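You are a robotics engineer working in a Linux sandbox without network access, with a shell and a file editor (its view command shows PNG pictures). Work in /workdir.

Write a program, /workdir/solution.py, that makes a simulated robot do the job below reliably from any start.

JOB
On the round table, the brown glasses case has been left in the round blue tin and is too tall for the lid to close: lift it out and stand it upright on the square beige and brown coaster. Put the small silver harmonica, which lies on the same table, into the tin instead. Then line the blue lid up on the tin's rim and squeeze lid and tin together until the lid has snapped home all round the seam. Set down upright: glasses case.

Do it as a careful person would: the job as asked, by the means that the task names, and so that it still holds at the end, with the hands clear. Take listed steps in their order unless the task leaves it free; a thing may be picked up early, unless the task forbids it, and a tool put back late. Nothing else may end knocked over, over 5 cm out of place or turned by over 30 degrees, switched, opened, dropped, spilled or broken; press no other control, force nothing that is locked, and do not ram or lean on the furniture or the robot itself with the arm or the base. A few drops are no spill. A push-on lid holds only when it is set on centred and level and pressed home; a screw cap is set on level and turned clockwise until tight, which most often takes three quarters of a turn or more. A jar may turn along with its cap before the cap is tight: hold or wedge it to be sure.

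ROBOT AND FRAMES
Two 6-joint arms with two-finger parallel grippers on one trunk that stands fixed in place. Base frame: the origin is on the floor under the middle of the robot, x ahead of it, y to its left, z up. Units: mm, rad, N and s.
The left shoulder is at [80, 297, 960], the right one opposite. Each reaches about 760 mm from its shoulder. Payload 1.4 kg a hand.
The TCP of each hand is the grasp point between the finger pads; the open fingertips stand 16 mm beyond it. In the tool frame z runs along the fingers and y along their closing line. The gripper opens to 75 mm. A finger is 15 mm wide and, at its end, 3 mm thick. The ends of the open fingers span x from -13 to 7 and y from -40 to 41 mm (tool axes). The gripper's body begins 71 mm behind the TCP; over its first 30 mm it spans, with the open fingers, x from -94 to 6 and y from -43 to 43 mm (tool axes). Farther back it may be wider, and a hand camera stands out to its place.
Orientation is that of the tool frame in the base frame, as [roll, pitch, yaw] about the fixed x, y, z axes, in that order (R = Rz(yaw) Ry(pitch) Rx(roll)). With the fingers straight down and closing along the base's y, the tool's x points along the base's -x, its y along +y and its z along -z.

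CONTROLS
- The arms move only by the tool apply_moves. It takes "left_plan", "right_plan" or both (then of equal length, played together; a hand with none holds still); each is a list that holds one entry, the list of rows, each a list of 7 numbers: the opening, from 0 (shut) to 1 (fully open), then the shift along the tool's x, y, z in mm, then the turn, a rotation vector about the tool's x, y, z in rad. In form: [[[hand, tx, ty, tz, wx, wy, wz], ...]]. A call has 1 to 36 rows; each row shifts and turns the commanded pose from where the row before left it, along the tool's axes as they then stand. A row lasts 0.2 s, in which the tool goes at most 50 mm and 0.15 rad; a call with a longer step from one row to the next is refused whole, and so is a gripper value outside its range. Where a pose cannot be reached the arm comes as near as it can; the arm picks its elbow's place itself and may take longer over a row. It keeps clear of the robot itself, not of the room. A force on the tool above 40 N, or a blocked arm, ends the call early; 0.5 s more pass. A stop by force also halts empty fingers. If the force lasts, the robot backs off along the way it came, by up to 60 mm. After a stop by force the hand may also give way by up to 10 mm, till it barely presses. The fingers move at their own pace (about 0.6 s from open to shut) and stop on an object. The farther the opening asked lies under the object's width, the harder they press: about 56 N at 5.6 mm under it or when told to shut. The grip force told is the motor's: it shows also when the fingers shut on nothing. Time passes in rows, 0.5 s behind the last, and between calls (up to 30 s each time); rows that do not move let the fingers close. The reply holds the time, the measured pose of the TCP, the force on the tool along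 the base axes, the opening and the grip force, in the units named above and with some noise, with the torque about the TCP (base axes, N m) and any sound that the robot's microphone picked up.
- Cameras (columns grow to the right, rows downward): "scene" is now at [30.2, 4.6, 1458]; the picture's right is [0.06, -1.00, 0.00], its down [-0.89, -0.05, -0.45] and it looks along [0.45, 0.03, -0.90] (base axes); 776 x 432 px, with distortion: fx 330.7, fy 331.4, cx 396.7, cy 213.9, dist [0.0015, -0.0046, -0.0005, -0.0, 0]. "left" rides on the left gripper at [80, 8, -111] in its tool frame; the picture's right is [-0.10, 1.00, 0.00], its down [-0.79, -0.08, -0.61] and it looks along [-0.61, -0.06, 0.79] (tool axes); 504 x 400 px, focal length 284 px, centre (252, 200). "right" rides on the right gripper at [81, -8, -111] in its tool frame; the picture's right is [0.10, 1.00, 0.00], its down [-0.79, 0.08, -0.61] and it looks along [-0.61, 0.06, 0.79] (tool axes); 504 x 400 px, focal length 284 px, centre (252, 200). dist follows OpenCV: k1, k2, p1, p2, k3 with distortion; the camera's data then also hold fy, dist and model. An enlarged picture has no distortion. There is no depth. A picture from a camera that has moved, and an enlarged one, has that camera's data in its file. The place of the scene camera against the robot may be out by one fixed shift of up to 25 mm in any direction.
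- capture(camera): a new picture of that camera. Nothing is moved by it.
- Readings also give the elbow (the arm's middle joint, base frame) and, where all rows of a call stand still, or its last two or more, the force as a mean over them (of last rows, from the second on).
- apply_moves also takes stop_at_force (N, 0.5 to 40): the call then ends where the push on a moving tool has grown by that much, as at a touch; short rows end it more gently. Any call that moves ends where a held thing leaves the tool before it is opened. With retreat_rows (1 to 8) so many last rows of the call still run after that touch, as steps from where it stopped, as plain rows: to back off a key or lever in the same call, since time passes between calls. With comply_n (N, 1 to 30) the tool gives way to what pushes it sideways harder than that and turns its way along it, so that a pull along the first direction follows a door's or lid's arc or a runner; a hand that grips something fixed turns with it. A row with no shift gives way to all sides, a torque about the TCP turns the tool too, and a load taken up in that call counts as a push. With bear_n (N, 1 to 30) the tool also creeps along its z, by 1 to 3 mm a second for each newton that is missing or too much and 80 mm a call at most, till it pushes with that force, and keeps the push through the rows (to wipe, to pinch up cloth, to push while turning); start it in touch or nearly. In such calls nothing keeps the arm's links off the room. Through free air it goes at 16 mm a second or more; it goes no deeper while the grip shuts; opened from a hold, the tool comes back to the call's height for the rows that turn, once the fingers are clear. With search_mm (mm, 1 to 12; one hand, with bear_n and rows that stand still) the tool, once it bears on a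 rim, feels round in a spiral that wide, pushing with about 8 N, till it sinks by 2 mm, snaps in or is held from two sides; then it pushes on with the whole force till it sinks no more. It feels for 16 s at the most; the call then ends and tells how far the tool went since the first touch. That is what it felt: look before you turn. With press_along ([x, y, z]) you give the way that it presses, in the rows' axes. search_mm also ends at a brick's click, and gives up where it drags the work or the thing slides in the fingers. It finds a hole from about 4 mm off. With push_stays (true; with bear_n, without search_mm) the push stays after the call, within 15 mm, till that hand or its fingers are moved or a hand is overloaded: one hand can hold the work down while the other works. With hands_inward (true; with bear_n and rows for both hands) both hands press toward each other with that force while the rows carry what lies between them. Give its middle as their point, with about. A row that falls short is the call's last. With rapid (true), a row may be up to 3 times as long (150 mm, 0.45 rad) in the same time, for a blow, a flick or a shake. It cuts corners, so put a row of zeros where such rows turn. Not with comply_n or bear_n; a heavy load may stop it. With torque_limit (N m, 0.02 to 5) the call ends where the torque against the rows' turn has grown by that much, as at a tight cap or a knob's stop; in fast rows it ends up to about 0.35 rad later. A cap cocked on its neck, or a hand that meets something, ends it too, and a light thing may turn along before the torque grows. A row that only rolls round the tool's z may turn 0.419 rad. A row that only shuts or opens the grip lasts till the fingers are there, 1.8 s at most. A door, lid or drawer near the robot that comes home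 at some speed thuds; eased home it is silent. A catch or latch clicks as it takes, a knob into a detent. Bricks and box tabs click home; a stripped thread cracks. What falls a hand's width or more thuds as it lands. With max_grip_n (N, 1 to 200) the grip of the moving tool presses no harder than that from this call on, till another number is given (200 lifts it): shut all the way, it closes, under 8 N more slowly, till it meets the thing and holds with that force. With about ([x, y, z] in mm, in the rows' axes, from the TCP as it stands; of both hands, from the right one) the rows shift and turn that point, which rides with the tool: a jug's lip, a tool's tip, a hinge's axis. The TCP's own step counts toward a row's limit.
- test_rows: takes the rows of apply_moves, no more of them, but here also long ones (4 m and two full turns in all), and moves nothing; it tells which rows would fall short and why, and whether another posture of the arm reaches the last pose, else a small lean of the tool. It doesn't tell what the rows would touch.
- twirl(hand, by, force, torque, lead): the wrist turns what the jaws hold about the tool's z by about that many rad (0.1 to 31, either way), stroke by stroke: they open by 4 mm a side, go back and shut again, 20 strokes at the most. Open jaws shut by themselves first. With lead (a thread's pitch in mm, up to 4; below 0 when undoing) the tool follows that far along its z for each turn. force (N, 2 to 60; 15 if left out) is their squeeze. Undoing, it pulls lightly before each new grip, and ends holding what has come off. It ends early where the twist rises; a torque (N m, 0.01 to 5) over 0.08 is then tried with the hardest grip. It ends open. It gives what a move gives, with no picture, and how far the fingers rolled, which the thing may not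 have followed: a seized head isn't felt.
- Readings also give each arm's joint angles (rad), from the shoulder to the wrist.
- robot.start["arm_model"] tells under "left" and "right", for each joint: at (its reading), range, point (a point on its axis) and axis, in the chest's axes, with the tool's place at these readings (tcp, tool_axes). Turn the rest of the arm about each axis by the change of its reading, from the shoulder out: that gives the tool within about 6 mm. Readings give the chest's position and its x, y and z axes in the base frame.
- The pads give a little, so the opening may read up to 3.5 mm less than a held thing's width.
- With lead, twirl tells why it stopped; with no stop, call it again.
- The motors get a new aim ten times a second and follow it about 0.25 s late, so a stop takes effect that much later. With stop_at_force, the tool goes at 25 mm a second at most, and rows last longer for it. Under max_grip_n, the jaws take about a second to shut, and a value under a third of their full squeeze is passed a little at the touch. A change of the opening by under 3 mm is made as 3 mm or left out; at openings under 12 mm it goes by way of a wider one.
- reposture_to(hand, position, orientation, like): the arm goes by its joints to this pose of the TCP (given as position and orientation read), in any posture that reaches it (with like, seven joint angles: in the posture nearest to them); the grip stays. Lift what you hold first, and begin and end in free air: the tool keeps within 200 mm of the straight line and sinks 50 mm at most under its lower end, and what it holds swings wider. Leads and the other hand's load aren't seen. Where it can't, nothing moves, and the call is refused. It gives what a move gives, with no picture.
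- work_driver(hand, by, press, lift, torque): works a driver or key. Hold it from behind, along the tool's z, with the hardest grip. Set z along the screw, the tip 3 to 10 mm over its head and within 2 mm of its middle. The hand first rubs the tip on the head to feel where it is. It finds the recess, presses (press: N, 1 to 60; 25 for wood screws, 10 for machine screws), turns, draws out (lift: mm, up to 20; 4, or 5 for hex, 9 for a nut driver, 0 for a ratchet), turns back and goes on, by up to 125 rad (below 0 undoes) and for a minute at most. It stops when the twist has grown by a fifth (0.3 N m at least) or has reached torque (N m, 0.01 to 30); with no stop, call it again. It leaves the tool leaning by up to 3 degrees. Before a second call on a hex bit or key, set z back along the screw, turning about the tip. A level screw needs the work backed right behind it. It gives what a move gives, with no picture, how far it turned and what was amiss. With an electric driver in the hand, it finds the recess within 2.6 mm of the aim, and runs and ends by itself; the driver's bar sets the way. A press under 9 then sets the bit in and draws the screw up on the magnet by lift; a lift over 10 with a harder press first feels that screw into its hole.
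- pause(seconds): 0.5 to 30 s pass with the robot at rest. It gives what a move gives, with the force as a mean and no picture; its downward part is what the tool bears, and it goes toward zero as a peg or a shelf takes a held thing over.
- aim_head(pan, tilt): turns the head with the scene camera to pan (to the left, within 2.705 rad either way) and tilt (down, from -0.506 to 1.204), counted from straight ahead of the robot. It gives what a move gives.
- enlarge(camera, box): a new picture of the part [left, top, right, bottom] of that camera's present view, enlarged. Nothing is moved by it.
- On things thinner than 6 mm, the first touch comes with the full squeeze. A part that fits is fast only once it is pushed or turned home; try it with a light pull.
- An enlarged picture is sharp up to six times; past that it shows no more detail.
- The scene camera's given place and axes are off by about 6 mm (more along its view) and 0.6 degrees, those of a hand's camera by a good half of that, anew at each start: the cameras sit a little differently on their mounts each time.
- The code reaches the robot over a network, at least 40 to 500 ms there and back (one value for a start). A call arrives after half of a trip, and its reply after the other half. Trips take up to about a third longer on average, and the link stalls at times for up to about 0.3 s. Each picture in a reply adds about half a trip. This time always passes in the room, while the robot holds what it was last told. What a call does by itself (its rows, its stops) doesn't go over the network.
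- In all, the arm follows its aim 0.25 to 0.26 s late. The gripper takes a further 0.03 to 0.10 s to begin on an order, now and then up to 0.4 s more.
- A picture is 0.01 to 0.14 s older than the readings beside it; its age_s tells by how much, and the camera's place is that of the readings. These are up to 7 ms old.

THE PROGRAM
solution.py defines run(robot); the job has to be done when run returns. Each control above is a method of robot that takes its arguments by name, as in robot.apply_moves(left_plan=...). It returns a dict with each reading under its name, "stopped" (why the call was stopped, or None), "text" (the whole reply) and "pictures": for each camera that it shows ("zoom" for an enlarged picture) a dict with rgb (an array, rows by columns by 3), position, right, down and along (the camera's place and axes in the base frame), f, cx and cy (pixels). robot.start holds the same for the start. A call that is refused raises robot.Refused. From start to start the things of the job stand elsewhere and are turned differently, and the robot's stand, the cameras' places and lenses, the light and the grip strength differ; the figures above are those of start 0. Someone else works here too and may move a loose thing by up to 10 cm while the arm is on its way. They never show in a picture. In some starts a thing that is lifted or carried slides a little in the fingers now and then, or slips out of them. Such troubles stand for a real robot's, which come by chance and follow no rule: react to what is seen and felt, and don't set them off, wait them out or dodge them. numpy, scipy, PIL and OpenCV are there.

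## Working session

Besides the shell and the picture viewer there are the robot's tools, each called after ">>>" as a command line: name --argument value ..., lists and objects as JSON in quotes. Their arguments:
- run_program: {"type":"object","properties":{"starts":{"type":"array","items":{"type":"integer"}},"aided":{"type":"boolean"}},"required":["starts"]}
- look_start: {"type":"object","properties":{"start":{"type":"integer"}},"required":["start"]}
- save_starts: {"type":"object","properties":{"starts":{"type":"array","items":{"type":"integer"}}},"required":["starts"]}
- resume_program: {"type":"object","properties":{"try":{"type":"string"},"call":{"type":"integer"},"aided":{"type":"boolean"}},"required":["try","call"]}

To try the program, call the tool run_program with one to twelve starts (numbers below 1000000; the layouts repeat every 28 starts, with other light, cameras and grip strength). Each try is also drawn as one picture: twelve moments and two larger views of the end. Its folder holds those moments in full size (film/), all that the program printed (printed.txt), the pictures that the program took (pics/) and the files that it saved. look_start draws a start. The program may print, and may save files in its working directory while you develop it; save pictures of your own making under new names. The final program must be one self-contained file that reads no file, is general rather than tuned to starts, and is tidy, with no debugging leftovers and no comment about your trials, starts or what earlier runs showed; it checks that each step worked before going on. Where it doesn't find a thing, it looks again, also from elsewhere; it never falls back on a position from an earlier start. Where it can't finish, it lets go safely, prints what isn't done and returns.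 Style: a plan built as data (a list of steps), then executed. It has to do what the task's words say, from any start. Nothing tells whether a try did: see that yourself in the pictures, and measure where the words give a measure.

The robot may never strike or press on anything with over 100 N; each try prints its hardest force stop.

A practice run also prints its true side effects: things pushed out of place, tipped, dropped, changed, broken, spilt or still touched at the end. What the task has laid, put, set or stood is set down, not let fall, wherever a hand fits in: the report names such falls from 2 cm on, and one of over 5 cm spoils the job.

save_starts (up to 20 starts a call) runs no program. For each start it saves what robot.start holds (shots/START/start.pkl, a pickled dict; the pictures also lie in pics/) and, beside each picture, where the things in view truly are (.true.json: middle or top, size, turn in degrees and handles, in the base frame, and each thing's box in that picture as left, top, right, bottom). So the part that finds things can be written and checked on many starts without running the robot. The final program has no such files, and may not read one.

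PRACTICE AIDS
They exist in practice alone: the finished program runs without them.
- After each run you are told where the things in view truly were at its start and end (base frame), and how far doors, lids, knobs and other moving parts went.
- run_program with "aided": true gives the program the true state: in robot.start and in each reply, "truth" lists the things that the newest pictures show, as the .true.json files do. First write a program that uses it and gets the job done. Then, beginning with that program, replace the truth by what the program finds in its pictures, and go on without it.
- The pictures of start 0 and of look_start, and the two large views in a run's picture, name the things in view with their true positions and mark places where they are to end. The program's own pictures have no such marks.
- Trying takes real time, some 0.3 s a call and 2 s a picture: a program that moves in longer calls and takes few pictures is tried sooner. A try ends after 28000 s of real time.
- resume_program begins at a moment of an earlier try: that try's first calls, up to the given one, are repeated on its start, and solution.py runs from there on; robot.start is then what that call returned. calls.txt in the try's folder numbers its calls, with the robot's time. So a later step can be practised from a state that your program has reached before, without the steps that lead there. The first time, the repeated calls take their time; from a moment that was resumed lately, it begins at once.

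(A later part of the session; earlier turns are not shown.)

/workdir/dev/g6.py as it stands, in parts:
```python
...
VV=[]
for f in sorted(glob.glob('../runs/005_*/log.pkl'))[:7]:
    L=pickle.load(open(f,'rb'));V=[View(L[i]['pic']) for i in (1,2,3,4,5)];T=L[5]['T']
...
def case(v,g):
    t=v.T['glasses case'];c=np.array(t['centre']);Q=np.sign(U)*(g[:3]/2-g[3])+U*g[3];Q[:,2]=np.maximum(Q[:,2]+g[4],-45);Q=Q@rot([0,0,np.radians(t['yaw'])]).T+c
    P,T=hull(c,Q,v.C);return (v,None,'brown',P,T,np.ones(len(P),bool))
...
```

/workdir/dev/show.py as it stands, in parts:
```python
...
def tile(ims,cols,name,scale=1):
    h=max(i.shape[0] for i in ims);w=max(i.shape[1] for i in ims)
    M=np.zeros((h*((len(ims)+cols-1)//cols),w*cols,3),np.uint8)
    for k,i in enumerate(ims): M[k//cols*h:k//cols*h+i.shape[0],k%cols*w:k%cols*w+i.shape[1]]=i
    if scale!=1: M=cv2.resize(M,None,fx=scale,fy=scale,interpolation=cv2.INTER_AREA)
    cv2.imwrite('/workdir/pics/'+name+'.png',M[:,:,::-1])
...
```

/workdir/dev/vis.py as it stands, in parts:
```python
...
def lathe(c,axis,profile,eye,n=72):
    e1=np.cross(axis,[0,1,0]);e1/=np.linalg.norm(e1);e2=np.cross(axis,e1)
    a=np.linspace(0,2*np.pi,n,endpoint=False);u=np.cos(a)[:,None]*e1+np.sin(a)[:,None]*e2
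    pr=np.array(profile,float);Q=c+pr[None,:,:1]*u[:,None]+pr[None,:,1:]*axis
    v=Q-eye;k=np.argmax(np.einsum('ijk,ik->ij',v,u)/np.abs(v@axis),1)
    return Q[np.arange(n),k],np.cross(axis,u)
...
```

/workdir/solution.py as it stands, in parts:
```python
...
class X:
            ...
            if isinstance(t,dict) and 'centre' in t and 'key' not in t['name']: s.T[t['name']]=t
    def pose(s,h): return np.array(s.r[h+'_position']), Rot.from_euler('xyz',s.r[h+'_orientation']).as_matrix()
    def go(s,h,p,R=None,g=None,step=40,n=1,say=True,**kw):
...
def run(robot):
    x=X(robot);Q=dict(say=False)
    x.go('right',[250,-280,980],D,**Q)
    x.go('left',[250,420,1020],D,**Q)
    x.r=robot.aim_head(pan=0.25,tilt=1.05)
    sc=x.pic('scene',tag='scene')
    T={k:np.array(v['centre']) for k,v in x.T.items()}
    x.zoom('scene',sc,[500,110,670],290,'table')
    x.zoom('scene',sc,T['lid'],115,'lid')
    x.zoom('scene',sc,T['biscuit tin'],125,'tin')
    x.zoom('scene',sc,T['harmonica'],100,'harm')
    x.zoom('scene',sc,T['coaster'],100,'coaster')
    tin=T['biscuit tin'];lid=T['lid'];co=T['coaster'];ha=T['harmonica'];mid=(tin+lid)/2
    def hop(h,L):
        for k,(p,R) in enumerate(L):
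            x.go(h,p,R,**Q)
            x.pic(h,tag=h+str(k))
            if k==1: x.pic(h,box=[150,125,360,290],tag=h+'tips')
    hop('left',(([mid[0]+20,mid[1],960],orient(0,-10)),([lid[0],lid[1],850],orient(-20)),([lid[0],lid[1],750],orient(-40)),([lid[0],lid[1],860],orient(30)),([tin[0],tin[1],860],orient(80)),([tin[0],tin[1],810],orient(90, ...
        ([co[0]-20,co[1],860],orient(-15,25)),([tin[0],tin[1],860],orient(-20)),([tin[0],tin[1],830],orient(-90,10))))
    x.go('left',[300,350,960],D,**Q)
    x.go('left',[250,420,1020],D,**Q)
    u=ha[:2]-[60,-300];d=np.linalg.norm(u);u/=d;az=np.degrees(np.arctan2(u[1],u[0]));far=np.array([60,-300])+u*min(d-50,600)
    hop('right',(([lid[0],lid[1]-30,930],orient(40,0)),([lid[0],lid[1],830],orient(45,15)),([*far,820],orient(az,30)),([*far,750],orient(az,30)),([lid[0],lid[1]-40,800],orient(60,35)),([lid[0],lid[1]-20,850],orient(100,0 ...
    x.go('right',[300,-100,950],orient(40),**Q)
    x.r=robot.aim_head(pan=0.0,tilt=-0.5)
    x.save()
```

View /workdir/pics/v.png

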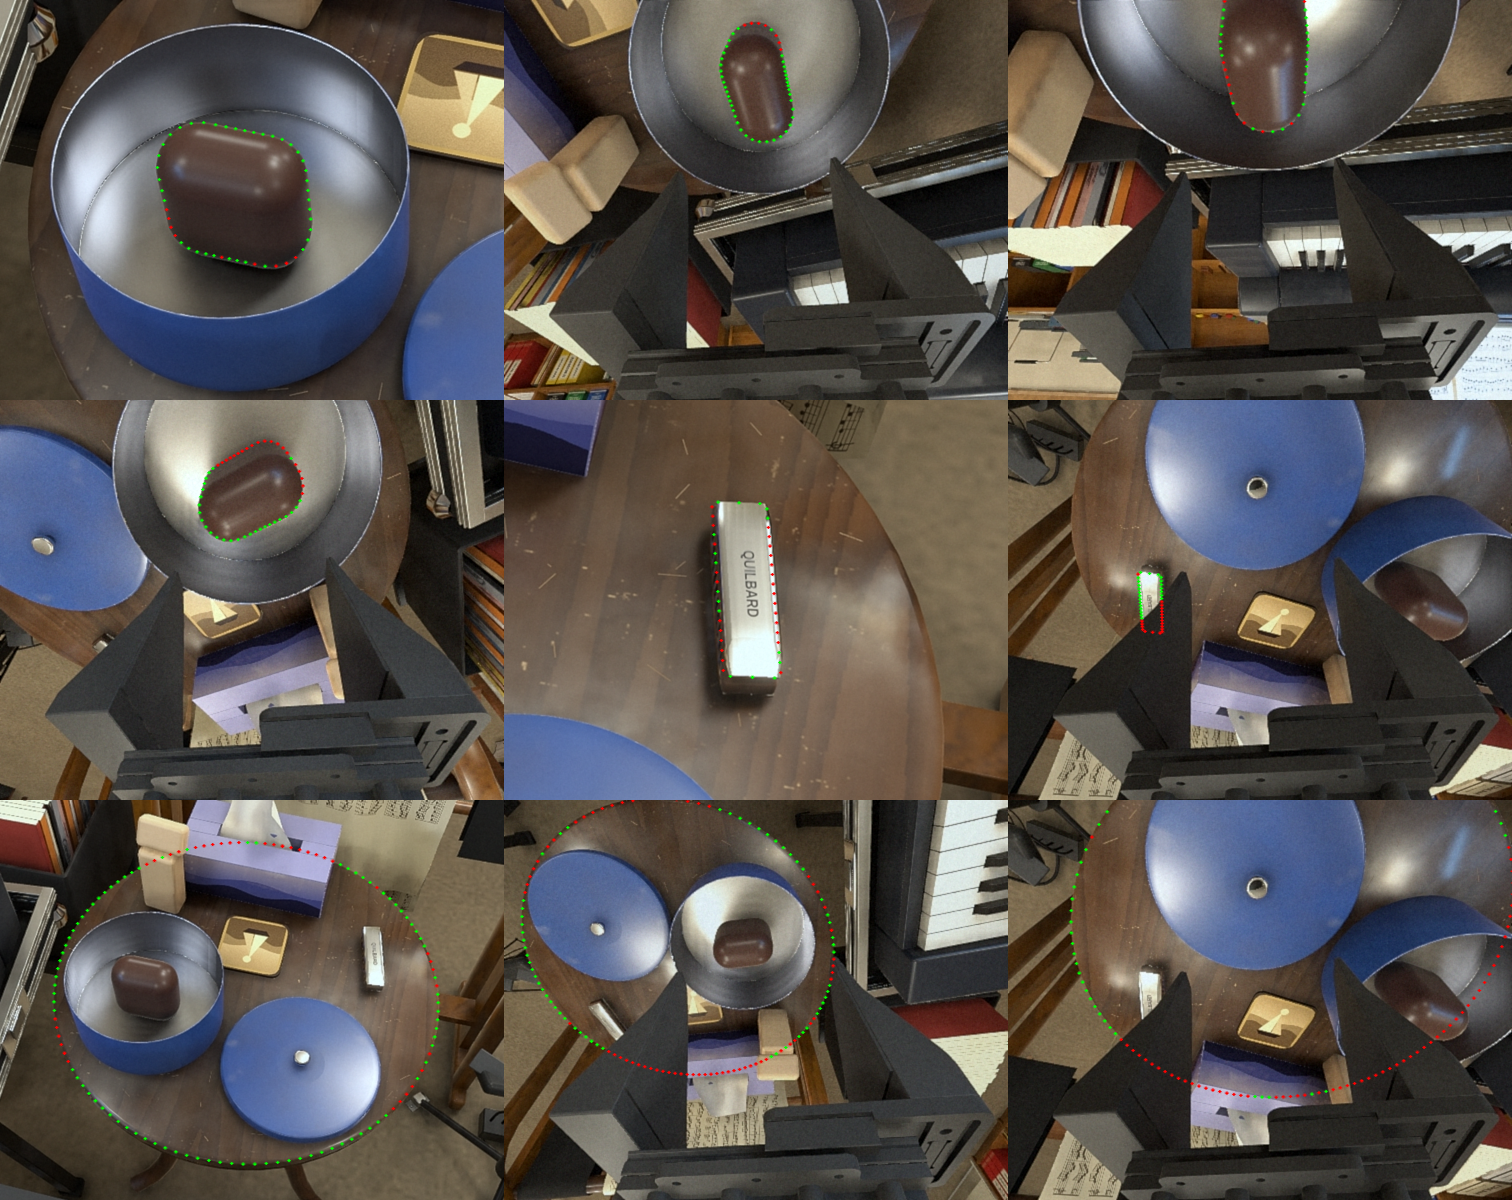

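```bash
cd /workdir/dev
cat > p1_vision.py <<'E'
"""Swap the glasses case in the tin for the harmonica, then close the tin.

The things are found by fitting their outlines to edges in the pictures. The head camera
maps the table; each hand measures its own true pose against that map before it acts.
Units are mm, rad and N. A frame is a 4 x 4 matrix; a thing's origin is the middle of its foot.
"""
from collections import namedtuple

import cv2
import numpy as np
from numpy.linalg import inv, norm
from scipy.spatial.transform import Rotation

DEG = np.pi / 180
UP = np.array([0.0, 0.0, 1.0])

TABLE_RADIUS = 260.0
TIN_RADIUS, TIN_HEIGHT, TIN_FLOOR = 97.3, 85.0, 4.0
LID_RADIUS, LID_DOME, LID_HEIGHT, KNOB_WIDTH = 100.7, 20.0, 34.0, 20.0
LID_PROFILE = np.array([(LID_RADIUS, 1.4), (LID_RADIUS, 12.7), (29.0, LID_DOME)])
COASTER_FACE, COASTER_HEIGHT = 90.4, 5.0
CASE_SIZE = np.array([76.0, 44.0, 90.0])
HARMONICA_SIZE = np.array([102.0, 28.0, 21.0])
FULL_GAP = 75.0


class Trouble(Exception):
    """A step did not work out as expected."""


# ---------------------------------------------------------------------------- geometry

def frame(position=(0, 0, 0), axes=None):
    result = np.eye(4)
    result[:3, 3] = position
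    if axes is not None:
        result[:3, :3] = axes
    return result


def turn(vector):
    return Rotation.from_rotvec(vector).as_matrix()


def standing(position, yaw=0.0):
    return frame(position, turn(UP * yaw))


def yaw_of(pose):
    return np.arctan2(pose[1, 0], pose[0, 0])


def lean_of(pose):
    return np.arccos(np.clip(pose[2, 2], -1, 1))


def apply(pose, points):
    return np.asarray(points, float) @ pose[:3, :3].T + pose[:3, 3]


def shifted(pose, shift):
    return frame(shift) @ pose


def nudged(pose, change):
    """The pose shifted by change[:3] and turned by change[3:] about its own origin."""
    change = np.asarray(change, float)
    result = np.tile(pose, change.shape[:-1] + (1, 1))
    result[..., :3, 3] += change[..., :3]
    result[..., :3, :3] = turn(change[..., 3:]) @ pose[:3, :3]
    return result


def change_between(start, end):
    """The change for which nudged(start, change) is end."""
    spin = Rotation.from_matrix(end[:3, :3] @ start[:3, :3].T).as_rotvec()
    return np.r_[end[:3, 3] - start[:3, 3], spin]


def spread(shift, spin):
    """The covariance of a change; both are one standard deviation or three."""
    return np.diag(np.r_[np.broadcast_to(shift, 3), np.broadcast_to(spin, 3)].astype(float) ** 2 + 1e-12)


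def unit(vectors):
    return vectors / (norm(vectors, axis=-1, keepdims=True) + 1e-12)


def compass(count):
    angles = np.linspace(0, 2 * np.pi, count, endpoint=False)
    return np.c_[np.cos(angles), np.sin(angles), np.zeros(count)]


# ---------------------------------------------------------------------------- outlines
# An outline is what an eye at a given place (in the thing's frame) sees of a thing: edges,
# each with its kind of contrast, its points, their tangents and the model's slack in mm.

Edge = namedtuple("Edge", "kind points tangents slack")


def polyline(corners, counts):
    points, tangents = [], []
    for start, end, count in zip(corners, corners[1:], counts):
        points.append(start + np.linspace(0.14, 0.86, count)[:, None] * (end - start))
        tangents.append(np.tile(unit(end - start), (count, 1)))
    return np.vstack(points), np.vstack(tangents)


def rectangle(length, width, height, counts):
    signs = np.array([(1, -1, 1), (1, 1, 1), (-1, 1, 1), (-1, -1, 1), (1, -1, 1)])
    return polyline(signs * [length / 2, width / 2, height], counts * 2)


def lathe(profile, eye, count=72):
    out = compass(count)
    points = profile[None, :, :1] * out[:, None] + profile[None, :, 1:] * UP
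    rays = points - eye
    widest = np.argmax(np.einsum("ijk,ik->ij", rays, out) / np.abs(rays[..., 2]), axis=1)
    return points[np.arange(count), widest], np.cross(UP, out)


def silhouette(cloud, eye, count=48):
    ahead = unit(cloud.mean(0) - eye)
    across = unit(np.cross(ahead, [0.3, 1.0, 0.1]))
    rays = cloud - eye
    flat = 1000 * np.c_[rays @ across, rays @ np.cross(ahead, across)] / (rays @ ahead)[:, None]
    hull = cv2.convexHull(flat.astype(np.float32), returnPoints=False, clockwise=True)[:, 0]
    hull = np.r_[hull, hull[0]]
    way = np.r_[0, np.cumsum(norm(np.diff(flat[hull], axis=0), axis=1))]
    marks = np.linspace(0, way[-1], count, endpoint=False)

    def at(place):
        return np.array([np.interp(place, way[:-1], axis, period=way[-1]) for axis in cloud[hull[:-1]].T]).T

    return at(marks), unit(at(marks + way[-1] / 100) - at(marks - way[-1] / 100))


def rounded_box(size, radius):
    index = np.arange(600) + 0.5
    height = 1 - index / 300
    ring = np.sqrt(1 - height ** 2)
    ball = np.c_[ring * np.cos(2.39996 * index), ring * np.sin(2.39996 * index), height]
    return np.sign(ball) * (np.array(size) / 2 - radius) + radius * ball + UP * size[2] / 2


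CASE_SKIN = rounded_box((81.0, 47.0, 93.0), 21.0)


def tin_outline(eye):
    out = compass(72)
    along = np.cross(UP, out)
    near = np.sum(out * unit(eye - TIN_RADIUS * out), axis=1) > 0.15
    return [Edge("rim", TIN_RADIUS * out + UP * TIN_HEIGHT, along, 0.3),
            Edge("blue", TIN_RADIUS * out[near], along[near], 0.4)]


def lid_outline(eye):
    return [Edge("blue", *lathe(LID_PROFILE, eye), 0.4)]


def table_outline(eye):
    profile = np.array([(TABLE_RADIUS - 2, 0.0), (TABLE_RADIUS + 2, -8.0), (TABLE_RADIUS - 2, -16.0)])
    return [Edge("any", *lathe(profile, eye, 96), 2.0)]


def coaster_outline(eye):
    return [Edge("bright", *rectangle(COASTER_FACE, COASTER_FACE, COASTER_HEIGHT, [10, 10]), 0.4)]


def harmonica_outline(eye):
    return [Edge("bright", *rectangle(98.0, 25.0, 18.5, [6, 12]), 1.5)]


def case_outline(eye):
    return [Edge("brown", *silhouette(CASE_SKIN, eye), 1.5)]


def fingers_outline(eye):
    """The tips of the fully open fingers, in the tool frame."""
    corners = np.array([(-29.8, 37.5, -15), (-5.7, 37.5, 15.7), (6.3, 37.5, 16), (6.3, 40.3, 16), (6.3, 44.7, -8)])
    return [Edge("any", *polyline(corners * [1, side, 1], [12, 6, 4, 10]), 0.2) for side in (1, -1)]


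OUTLINES = {"table": table_outline, "tin": tin_outline, "lid": lid_outline, "coaster": coaster_outline,
            "harmonica": harmonica_outline, "case": case_outline, "fingers": fingers_outline}


# ---------------------------------------------------------------------------- pictures

# For each kind of edge: the channel that falls across it, outward, and by how much at least.
CONTRASTS = {"blue": ("blue", 0.12), "bright": ("red", 0.18), "brown": ("brown", 0.06)}
DIRECTIONS = 16


class View:
    """A picture without distortion, with the camera's frame as the robot reads it."""

    def __init__(self, picture):
        axes = np.array([picture["right"], picture["down"], picture["along"]], float).T
        self.camera = frame(picture["position"], Rotation.from_matrix(axes).as_matrix())
        self.focal = picture["f"]
        self.centre = np.array([picture["cx"], picture["cy"]]) - 0.5
        self.rgb = np.asarray(picture["rgb"])
        self.size = np.array(self.rgb.shape[1::-1])
        smooth = cv2.GaussianBlur(self.rgb.astype(np.float32), (0, 0), 0.7) + 12
        red, green, blue = np.log(smooth).transpose(2, 0, 1)
        self.channels = {"light": np.log(smooth.mean(2)), "red": np.ascontiguousarray(red),
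                         "blue": blue - red, "brown": red - green}
        self.maps = {}

    def pixels(self, points):
        """Where points given in the camera's frame show."""
        return self.centre + self.focal * points[..., :2] / np.maximum(points[..., 2:], 1)

    def inside(self, pixels):
        return np.all((pixels > 4) & (pixels < self.size - 5), axis=-1)

    def trace(self, seen, edge):
        """Pixels and outward normals of an edge; seen is the thing's frame (or many) in the camera's."""
        axes = np.swapaxes(seen[..., :3, :3], -1, -2)
        points = edge.points @ axes + seen[..., None, :3, 3]
        pixels = self.pixels(points)
        along = unit(self.pixels(points + 0.1 * edge.tangents @ axes) - pixels)
        return pixels, along[..., ::-1] * [-1, 1]

    def sample(self, channel, pixels):
        pixels = pixels.astype(np.float32)
        return cv2.remap(self.channels[channel], pixels[..., 0], pixels[..., 1], cv2.INTER_LINEAR,
                         borderMode=cv2.BORDER_REPLICATE)

    def nearest_edges(self, kind, pixels, normals, reach):
        """How far along each normal the likeliest edge lies, and how clear it is (0 to 1)."""
        steps = np.arange(-reach - 3, reach + 3.01, 0.5)
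        line = pixels[:, None] + steps[None, :, None] * normals[:, None]
        side = 1.5 * normals[:, None, ::-1] * [1, -1]

        def profile(channel):
            return sum(self.sample(channel, line + k * side) for k in (-1, 0, 1)) / 3

        def fall(channel, least):
            values = profile(channel)
            return (values[:, 4:-8] - values[:, 8:-4]) / least

        strength = fall(*CONTRASTS[kind]) if kind in CONTRASTS else np.hypot(fall("light", 0.15), fall("blue", 0.12))
        if kind == "rim":
            light = profile("light")
            ridge = light[:, 6:-6] - np.maximum(light[:, 2:-10], light[:, 10:-2])
            strength = 0.3 * strength + np.maximum(ridge / 0.1, 0)
        steps, rows = steps[6:-6], np.arange(len(pixels))
        best = np.argmax(np.minimum(strength, 2 + 0.3 * strength) * np.exp(-0.5 * (steps / reach) ** 2), axis=1)
        for _ in range(3):
            middle = np.clip(best, 1, len(steps) - 2)
            before, peak, after = (strength[rows, middle + k] for k in (-1, 0, 1))
            best = middle - 1 + np.argmax([before, peak, after], axis=0)
        fine = np.clip(0.5 * (after - before) / np.maximum(2 * peak - before - after, 1e-6), -1, 1)
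        return steps[middle] + 0.5 * fine, np.clip(peak - 0.4, 0, 1)

    def edge_map(self, kind):
        """For each direction, at half size: how clear an edge of this kind lies close by (0 to 1)."""
        if kind not in self.maps:
            def falls(channel, least):
                slope = [cv2.Sobel(self.channels[channel], cv2.CV_32F, *order) / 4 for order in ((1, 0), (0, 1))]
                floor = 0.6 * np.hypot(*slope)
                return np.array([cv2.threshold(-float(x) * slope[0] - float(y) * slope[1] - floor, 0, 0, cv2.THRESH_TOZERO)[1]
                                 for x, y, _ in compass(DIRECTIONS)]) / (0.4 * least)

            if kind in CONTRASTS:
                layers = falls(*CONTRASTS[kind])
            else:
                layers = np.maximum(falls("light", 0.15), falls("blue", 0.12))
                layers = np.maximum(layers, np.roll(layers, DIRECTIONS // 2, axis=0))
            self.maps[kind] = np.array([
                cv2.GaussianBlur(cv2.dilate(np.clip(cv2.blur(layer, (2, 2)) - 0.4, 0, 1), np.ones((5, 5)))[::2, ::2], (0, 0), 1)
                for layer in layers])
        return self.maps[kind]

    def support(self, seen, edge):
        """For many frames of a thing in the camera's: how well the picture bears out each point of an edge."""
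        pixels, normals = self.trace(seen, edge)
        direction = np.round(np.arctan2(normals[..., 1], normals[..., 0]) * DIRECTIONS / (2 * np.pi)).astype(int)
        cells = np.round(np.clip(pixels, 0, self.size - 2) / 2).astype(int)
        values = self.edge_map(edge.kind)[direction % DIRECTIONS, cells[..., 1], cells[..., 0]]
        return np.where(self.inside(pixels), values, 0.25)


# ---------------------------------------------------------------------------- fitting
# A model maps unknowns (one vector, or many as rows) to a list of sightings.

Sighting = namedtuple("Sighting", "name view camera pose")
Fit = namedtuple("Fit", "values covariance matched visible")


def visible_edges(sighting, hidden):
    seen = inv(sighting.camera) @ sighting.pose
    edges = []
    for edge in OUTLINES[sighting.name](inv(seen)[:3, 3]):
        if len(edge.points):
            keep = sighting.view.inside(sighting.view.trace(seen, edge)[0])
            if hidden:
                keep &= ~hidden(sighting, apply(sighting.pose, edge.points))
            if keep.any():
                edges.append(edge._replace(points=edge.points[keep], tangents=edge.tangents[keep]))
    return edges


def refine(model, mean, covariance, values, reaches, hidden=None):
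    """Robust least squares on the distances of outline points from the picture's edges."""
    stiffness = inv(covariance)
    steps = 1e-3 * np.sqrt(np.diag(covariance))
    for reach in reaches:
        parts, names = [], []
        varied = model(values + np.diag(steps))
        for sighting, other in zip(model(values), varied):
            view, seen = sighting.view, inv(sighting.camera) @ sighting.pose
            for edge in visible_edges(sighting, hidden):
                pixels, normals = view.trace(seen, edge)
                slack = np.hypot(0.8, edge.slack * view.focal / apply(seen, edge.points)[:, 2])
                offsets, clarity = view.nearest_edges(edge.kind, pixels, normals, int(max(reach, 2 * slack.mean())))
                moved = view.trace(inv(other.camera) @ other.pose, edge)[0] - pixels
                parts.append(np.c_[offsets, clarity, slack, np.sum(moved * normals, axis=-1).T / steps])
                names += [sighting.name] * len(pixels)
        if not parts:
            return Fit(mean, covariance, {}, {})
        data = np.vstack(parts)
        (offsets, clarity, slack), slopes = data[:, :3].T, data[:, 3:]
        change = np.zeros(len(values))
        for width in np.geomspace(reach / 2, reach / 6, 5):
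            scale = np.maximum(width, slack)
            weights = clarity / (scale + (offsets - slopes @ change) ** 2 / scale) ** 2
            normal = slopes.T @ (slopes * weights[:, None]) + stiffness
            change = np.linalg.solve(normal, slopes.T @ (weights * offsets) + stiffness @ (mean - values))
        values = values + change
    good = (np.abs(offsets - slopes @ change) < 1.6 * slack) & (clarity > 0.3)
    names = np.array(names)
    return Fit(values, inv(normal), {name: int(good[names == name].sum()) for name in set(names)},
               {name: int(np.sum(names == name)) for name in set(names)})


def support(model, values, centre, hidden=None):
    """How many outline points the pictures bear out for each row of values, and of how many."""
    total, count = np.zeros(len(values)), 0
    for sighting, many in zip(model(centre), model(values)):
        seen = inv(many.camera) @ many.pose
        for edge in visible_edges(sighting, hidden):
            total += sighting.view.support(seen, edge).sum(-1)
            count += len(edge.points)
    return total, count


def search(model, mean, covariance, hidden=None, draws=2500):
    """Draw guesses from the prior, breed the best of them and refine a few distinct ones."""
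    random = np.random.default_rng(0)
    root = np.linalg.cholesky(covariance)
    guesses = random.normal(size=(draws, len(mean))) * 1.2
    for width in (0.45, 0.2, 0.0):
        scores = support(model, mean + guesses @ root.T, mean, hidden)[0] - 0.3 * np.sum(guesses ** 2, axis=1)
        best = guesses[np.argsort(-scores)[:40]]
        guesses = np.vstack([best, np.repeat(best, 25, axis=0) + width * random.normal(size=(1000, len(mean)))])
    starts = [np.zeros(len(mean)), best[0], best[np.argmax(norm(best - best[0], axis=1))]]
    fits = [refine(model, mean, covariance, mean + root @ start, (8, 5, 4, 3, 3), hidden) for start in starts]
    return max(fits, key=lambda fit: sum(fit.matched.values()) - 0.3 * norm(inv(root) @ (fit.values - mean)) ** 2)


def share(fit, name):
    """The part of a thing's visible outline that a fit matched."""
    return fit.matched.get(name, 0) / max(fit.visible.get(name, 0), 1)
E
cat > p2_scene.py <<'E'


# ---------------------------------------------------------------------------- the table

# Half the width that a close look takes in, the turn after which a thing looks the same,
# and the part of its outline that has to be matched.
Look = namedtuple("Look", "reach symmetry proof")
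LOOKS = {"table": Look(300, 0, 0.4), "lid": Look(120, 0, 0.6), "tin": Look(130, 0, 0.6),
         "coaster": Look(90, np.pi / 2, 0.55), "case": Look(100, np.pi, 0.5), "harmonica": Look(90, np.pi, 0.55)}
FLAT = np.array([1.0, 1.0, 0.0])


def behind_cylinder(eye, points, foot, radius, height, hollow=False):
    """Which points an upright cylinder (or only its wall) hides from the eye."""
    rays = eye - points
    start = points[:, :2] - foot[:2]
    a, b = np.sum(rays[:, :2] ** 2, axis=1) + 1e-9, np.sum(start * rays[:, :2], axis=1)
    root = b ** 2 - a * (np.sum(start ** 2, axis=1) - radius ** 2)
    enter, leave = ((-b + sign * np.sqrt(np.maximum(root, 0))) / a for sign in (-1, 1))
    first = np.where(enter > 0, enter, leave if hollow else 0)
    return (root > 0) & (leave > 0) & (first < 1) & (points[:, 2] + first * rays[:, 2] < foot[2] + height)


class Table:
    """Where the things are, as seen by the head camera."""

    def __init__(self, robot):
        self.robot = robot
        self.lens = robot.start["pictures"]["scene"]
        self.camera = None
        self.poses = {}

    @property
    def level(self):
        return self.poses["table"][2, 3]

    def place(self, name):
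        return self.poses[name][:3, 3].copy()

    def hidden(self, sighting, points):
        """Which points of a sighted thing lie behind one of the others."""
        eye = sighting.camera[:3, 3]
        result = np.zeros(len(points), bool)
        for name, radius, height in (("tin", TIN_RADIUS + 1, TIN_HEIGHT + 1), ("case", 34, 88), ("lid", LID_RADIUS, 13)):
            if name in self.poses and name != sighting.name:
                result |= behind_cylinder(eye, points, self.place(name), radius, height, hollow=name == "tin")
        return result

    def picture(self, middle, reach):
        """An enlarged picture from the head camera of what lies within reach of middle."""
        x, y, depth = apply(inv(self.camera), middle)
        centre = np.array([self.lens["cx"], self.lens["cy"]]) + self.lens["f"] * np.array([x, y]) / depth
        half = self.lens["f"] * reach / depth
        size = self.lens["rgb"].shape[1::-1]
        box = np.r_[np.clip(centre - half, 0, size), np.clip(centre + half, 0, size)]
        return View(self.robot.enlarge(camera="scene", box=[int(v) for v in box])["pictures"]["zoom"])

    def candidates(self, name, view, camera, middle, reach, count=4, hidden=None):
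        """The likeliest places of a thing standing on the level of middle, within reach of it."""
        step = 5.0 * norm(middle - camera[:3, 3]) / view.focal
        line = np.arange(-reach, reach + 1, max(step, 4.0))
        shifts = np.array([(x, y) for x in line for y in line if np.hypot(x, y) <= reach])
        symmetry = LOOKS[name].symmetry
        best, yaws = np.zeros(len(shifts)), np.zeros(len(shifts))
        for yaw in np.arange(0, symmetry or 0.1, 7.5 * DEG):
            pose = standing(middle, yaw)
            seen = np.tile(inv(camera) @ pose, (len(shifts), 1, 1))
            seen[:, :3, 3] += shifts @ camera[:2, :3]
            edges = [edge._replace(points=edge.points[::2], tangents=edge.tangents[::2])
                     for edge in OUTLINES[name](apply(inv(pose), camera[:3, 3])) if len(edge.points)]
            scores = np.hstack([view.support(seen, edge) for edge in edges]).mean(1)
            yaws[scores > best] = yaw
            best = np.maximum(best, scores)
        result = []
        for _ in range(count):
            k = np.argmax(best)
            result.append(standing(middle + np.r_[shifts[k], 0], yaws[k]))
            best[norm(shifts - shifts[k], axis=1) < 25] = -1
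        return result

    def settle(self, name, view, camera, guess, doubt=None, reaches=(8, 5, 4, 3, 3), hidden=None):
        """Fit a thing's pose, starting from a guess; by default it stays upright on its level."""
        if doubt is None:
            doubt = spread(8 * FLAT, UP * (8 * DEG if LOOKS[name].symmetry else 0))
        fit = refine(lambda x: [Sighting(name, view, camera, nudged(guess, x))],
                     np.zeros(6), doubt, np.zeros(6), reaches, hidden or self.hidden)
        return nudged(guess, fit.values), fit

    def best_of(self, name, view, camera, guesses, doubt=None, hidden=None):
        """The best matched of several guesses, with the part of its outline that was matched."""
        fits = [self.settle(name, view, camera, guess, doubt, hidden=hidden) for guess in guesses]
        pose, fit = max(fits, key=lambda pair: pair[1].matched.get(name, 0))
        return pose, share(fit, name) * (fit.matched.get(name, 0) >= 14)

    def find_table(self, pan, tilt):
        """Find the table by the lid and the tin, and set the head camera's frame square with it."""
        self.robot.aim_head(pan=pan, tilt=tilt)
        width, height = self.lens["rgb"].shape[1::-1]
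        box = [int(v) for v in (0.2 * width, 0.15 * height, 0.8 * width, 0.85 * height)]
        view = View(self.robot.enlarge(camera="scene", box=box)["pictures"]["zoom"])
        self.camera, self.poses = view.camera, {}
        eye, ahead = self.camera[:3, 3], self.camera[:3, 2]
        middles = [eye + ahead * (level - eye[2]) / ahead[2] for level in (580, 660, 740)]
        guesses = [guess for middle in middles for guess in self.candidates("lid", view, self.camera, middle, 400, 2)]
        lid, proof = self.best_of("lid", view, self.camera, guesses, spread(30, 0))
        if proof < LOOKS["lid"].proof:
            return False
        self.poses["lid"] = lid
        for name in ("tin", "table"):
            guesses = self.candidates(name, view, self.camera, lid[:3, 3], 420 if name == "tin" else 260)
            self.poses[name], proof = self.best_of(name, view, self.camera, guesses)
            if proof < LOOKS[name].proof:
                return False
        self.square_up()
        return True

    def square_up(self):
        """Correct the camera's frame so that the tin and the lid stand on one level plane."""
        views = {name: self.picture(self.place(name) + 30 * UP, LOOKS[name].reach) for name in ("tin", "lid")}
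        poses, pivot = dict(self.poses), frame(self.place("table"))

        def model(x):
            camera = nudged(pivot, x[..., :6]) @ inv(pivot) @ self.camera
            return [Sighting(name, views[name], camera, nudged(poses[name], x[..., 6 * k:6 * k + 6]))
                    for k, name in enumerate(views, 1)]

        doubt = np.r_[np.diag(spread(8 * UP, 0.6 * DEG * FLAT)), np.tile(np.diag(spread(5 * FLAT, 0)), 2)]
        values = refine(model, np.zeros(18), np.diag(doubt), np.zeros(18), (8, 5, 4, 3, 3), self.hidden).values
        for sighting in model(values):
            self.poses[sighting.name] = sighting.pose
        self.camera = sighting.camera

    def supports(self, name):
        """Where a thing may stand: the middle of each surface and how far that reaches."""
        result = [(self.place("table"), TABLE_RADIUS - 25)]
        if name == "case":
            result += [(self.place("tin") + TIN_FLOOR * UP, 70), (self.place("coaster") + COASTER_HEIGHT * UP, 50)]
        if name == "harmonica" and "lid" in self.poses:
            result += [(self.place("lid") + (LID_DOME - 2) * UP, 85)]
        return result

    def level_at(self, name, position):
        """The height of the surface on which a thing at this position stands."""
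        levels = [middle[2] for middle, reach in self.supports(name)[1:] if norm((position - middle)[:2]) < reach + 15]
        return max(levels, default=self.level)

    def find(self, name, view=None, camera=None, hidden=None):
        """Look for a thing all over the table (with the head camera, unless a view is given)."""
        from_head = view is None
        if from_head:
            view, camera = self.picture(self.place("table"), LOOKS["table"].reach), self.camera
        guesses = [guess for middle, reach in self.supports(name)
                   for guess in self.candidates(name, view, camera, middle, reach)
                   if abs(self.level_at(name, guess[:3, 3]) - middle[2]) < 1]
        if not guesses:
            return False
        pose, proof = self.best_of(name, view, camera, guesses, hidden=hidden)
        if proof < LOOKS[name].proof:
            return False
        if from_head:
            return self.confirm(name, pose)
        self.poses[name] = pose
        return True

    def confirm(self, name, guess):
        """Take a close look at a thing where it should be, and note its pose if it is there."""
        view = self.picture(guess[:3, 3] + 30 * UP, LOOKS[name].reach)
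        pose, fit = self.settle(name, view, self.camera, guess, reaches=(14, 10, 6, 4, 3, 3))
        found = share(fit, name) >= LOOKS[name].proof and fit.matched[name] >= 14
        if found:
            self.poses[name] = pose
        return found
E
cat > fake.py <<'E'
import pickle,numpy as np,cv2
class Fake:
    """replays logged scene zooms: returns the logged picture that best covers the asked box"""
    def __init__(s,run):
        s.L=pickle.load(open(f'/workdir/runs/{run}/log.pkl','rb'));s.start=pickle.load(open(f'/workdir/shots/{run.split("start")[1]}/start.pkl','rb'))
    def aim_head(s,**k): pass
    def enlarge(s,camera,box):
        b=np.array(box,float);Z=[l for l in s.L[:6] if l['box']]
        l=min(Z,key=lambda l:np.abs(np.array(l['box'])-b).sum());return {'pictures':{'zoom':l['pic']}}
E
cat > t1.py <<'E'
exec(open('p1_vision.py').read()+open('p2_scene.py').read())
import glob,time
from fake import Fake
np.set_printoptions(precision=1,suppress=True,linewidth=170)
for f in sorted(glob.glob('../runs/005_*/log.pkl')):
    r=Fake(f[8:-8]);t=Table(r);t0=time.time();ok=[t.find_table(0,0)];t1=time.time()
    for n in ('coaster','case','harmonica'): ok.append(t.find(n))
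    T=r.L[5]['T'];o=t.place('tin')-[*T['biscuit tin']['centre'][:2],660]
    print(f[8:-8],ok,round(t1-t0,1),round(time.time()-t1,1),o,[(n[:3],(t.place(n)-o-T[m]['centre'])[:2],round((np.degrees(yaw_of(t.poses[n]))-T[m]['yaw']+45)%90-45,1)) for n,m in(('lid','lid'),('coaster','coaster'),('case','glasses case'),('harmonica','harmonica')) if n in t.poses],t.place('table')-t.place('tin'))
E
python3 t1.py | sed 's/array//g;s/np.float64//g'
```

```text
005_start0 [True, True, True, True] 0.7 1.0 [4.5 4.1 8.8] [('lid', ([ 2.2, -0.4]), (0.0)), ('coa', ([1. , 1.3]), (0.6)), ('cas', ([1.4, 0.7]), (1.3)), ('har', ([2.7, 0.3]), (0.1))] [  79.9 -112.9    0. ]
005_start1 [True, True, True, True] 0.7 1.1 [20.5 -2.  17.9] [('lid', ([-1.5,  0.1]), (0.0)), ('coa', ([-0.8, -1.3]), (-0.5)), ('cas', ([1.1, 0.8]), (1.0)), ('har', ([-2.2, -0.5]), (-0.9))] [  77.6 -115.4    0. ]
005_start12 [True, True, True, True] 0.6 1.0 [14.1  9.3  9.5] [('lid', ([ 0.4, -0.3]), (0.0)), ('coa', ([ 0. , -0.1]), (0.1)), ('cas', ([1., 1.]), (0.6)), ('har', ([ 1.4, -0.1]), (-0.2))] [  78.3 -113.2    0. ]
005_start19 [True, True, True, True] 0.7 1.1 [ 9.9 -2.7  3.6] [('lid', ([-0.1, -0.1]), (0.0)), ('coa', ([ 0. , -0.2]), (-0.0)), ('cas', ([1.2, 0.9]), (0.9)), ('har', ([0.7, 0. ]), (-0.4))] [  78.8 -114.6    0. ]
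005_start2 [True, True, True, True] 0.7 1.1 [  6.3 -12.   -0.6] [('lid', ([-1. , -0.1]), (0.0)), ('coa', ([-0.3, -1. ]), (-0.2)), ('cas', ([0.7, 1. ]), (0.7)), ('har', ([-1.3, -1.4]), (-0.4))] [  79.4 -115.2    0. ]
005_start21 [True, True, True, True] 0.7 1.1 [-23.4   3.6  27.1] [('lid', ([ 0.7, -0.4]), (0.0)), ('coa', ([0.3, 0.3]), (0.1)), ('cas', ([1.1, 1.1]), (0.9)), ('har', ([-0.3, -0.1]), (1.7))] [  75.3 -114.4    0. ]
005_start5 [True, True, True, True] 0.7 1.1 [ 6.3 -8.2 15.4] [('lid', ([-0.3, -0.1]), (0.0)), ('coa', ([-0.1, -0.4]), (-0.2)), ('cas', ([1.1, 0.9]), (0.7)), ('har', ([-1.1, -0.5]), (-0.3))] [  78. -114.    0.]
005_start6 [True, True, True, True] 0.7 1.1 [11.3  9.7 15. ] [('lid', ([ 2.5, -0.6]), (0.0)), ('coa', ([1.5, 1.4]), (0.6)), ('cas', ([0.9, 0.8]), (1.1)), ('har', ([4., 1.]), (1.4))] [  80.  -113.6    0. ]
005_start9 [True, True, True, True] 0.7 1.1 [-3.6  2.6 11.6] [('lid', ([ 0.4, -0.3]), (0.0)), ('coa', ([0.3, 0.1]), (0.1)), ('cas', ([0.9, 0.9]), (0.8)), ('har', ([-0.3, -0.1]), (-0.3))] [  78.6 -114.7   -0. ]
```

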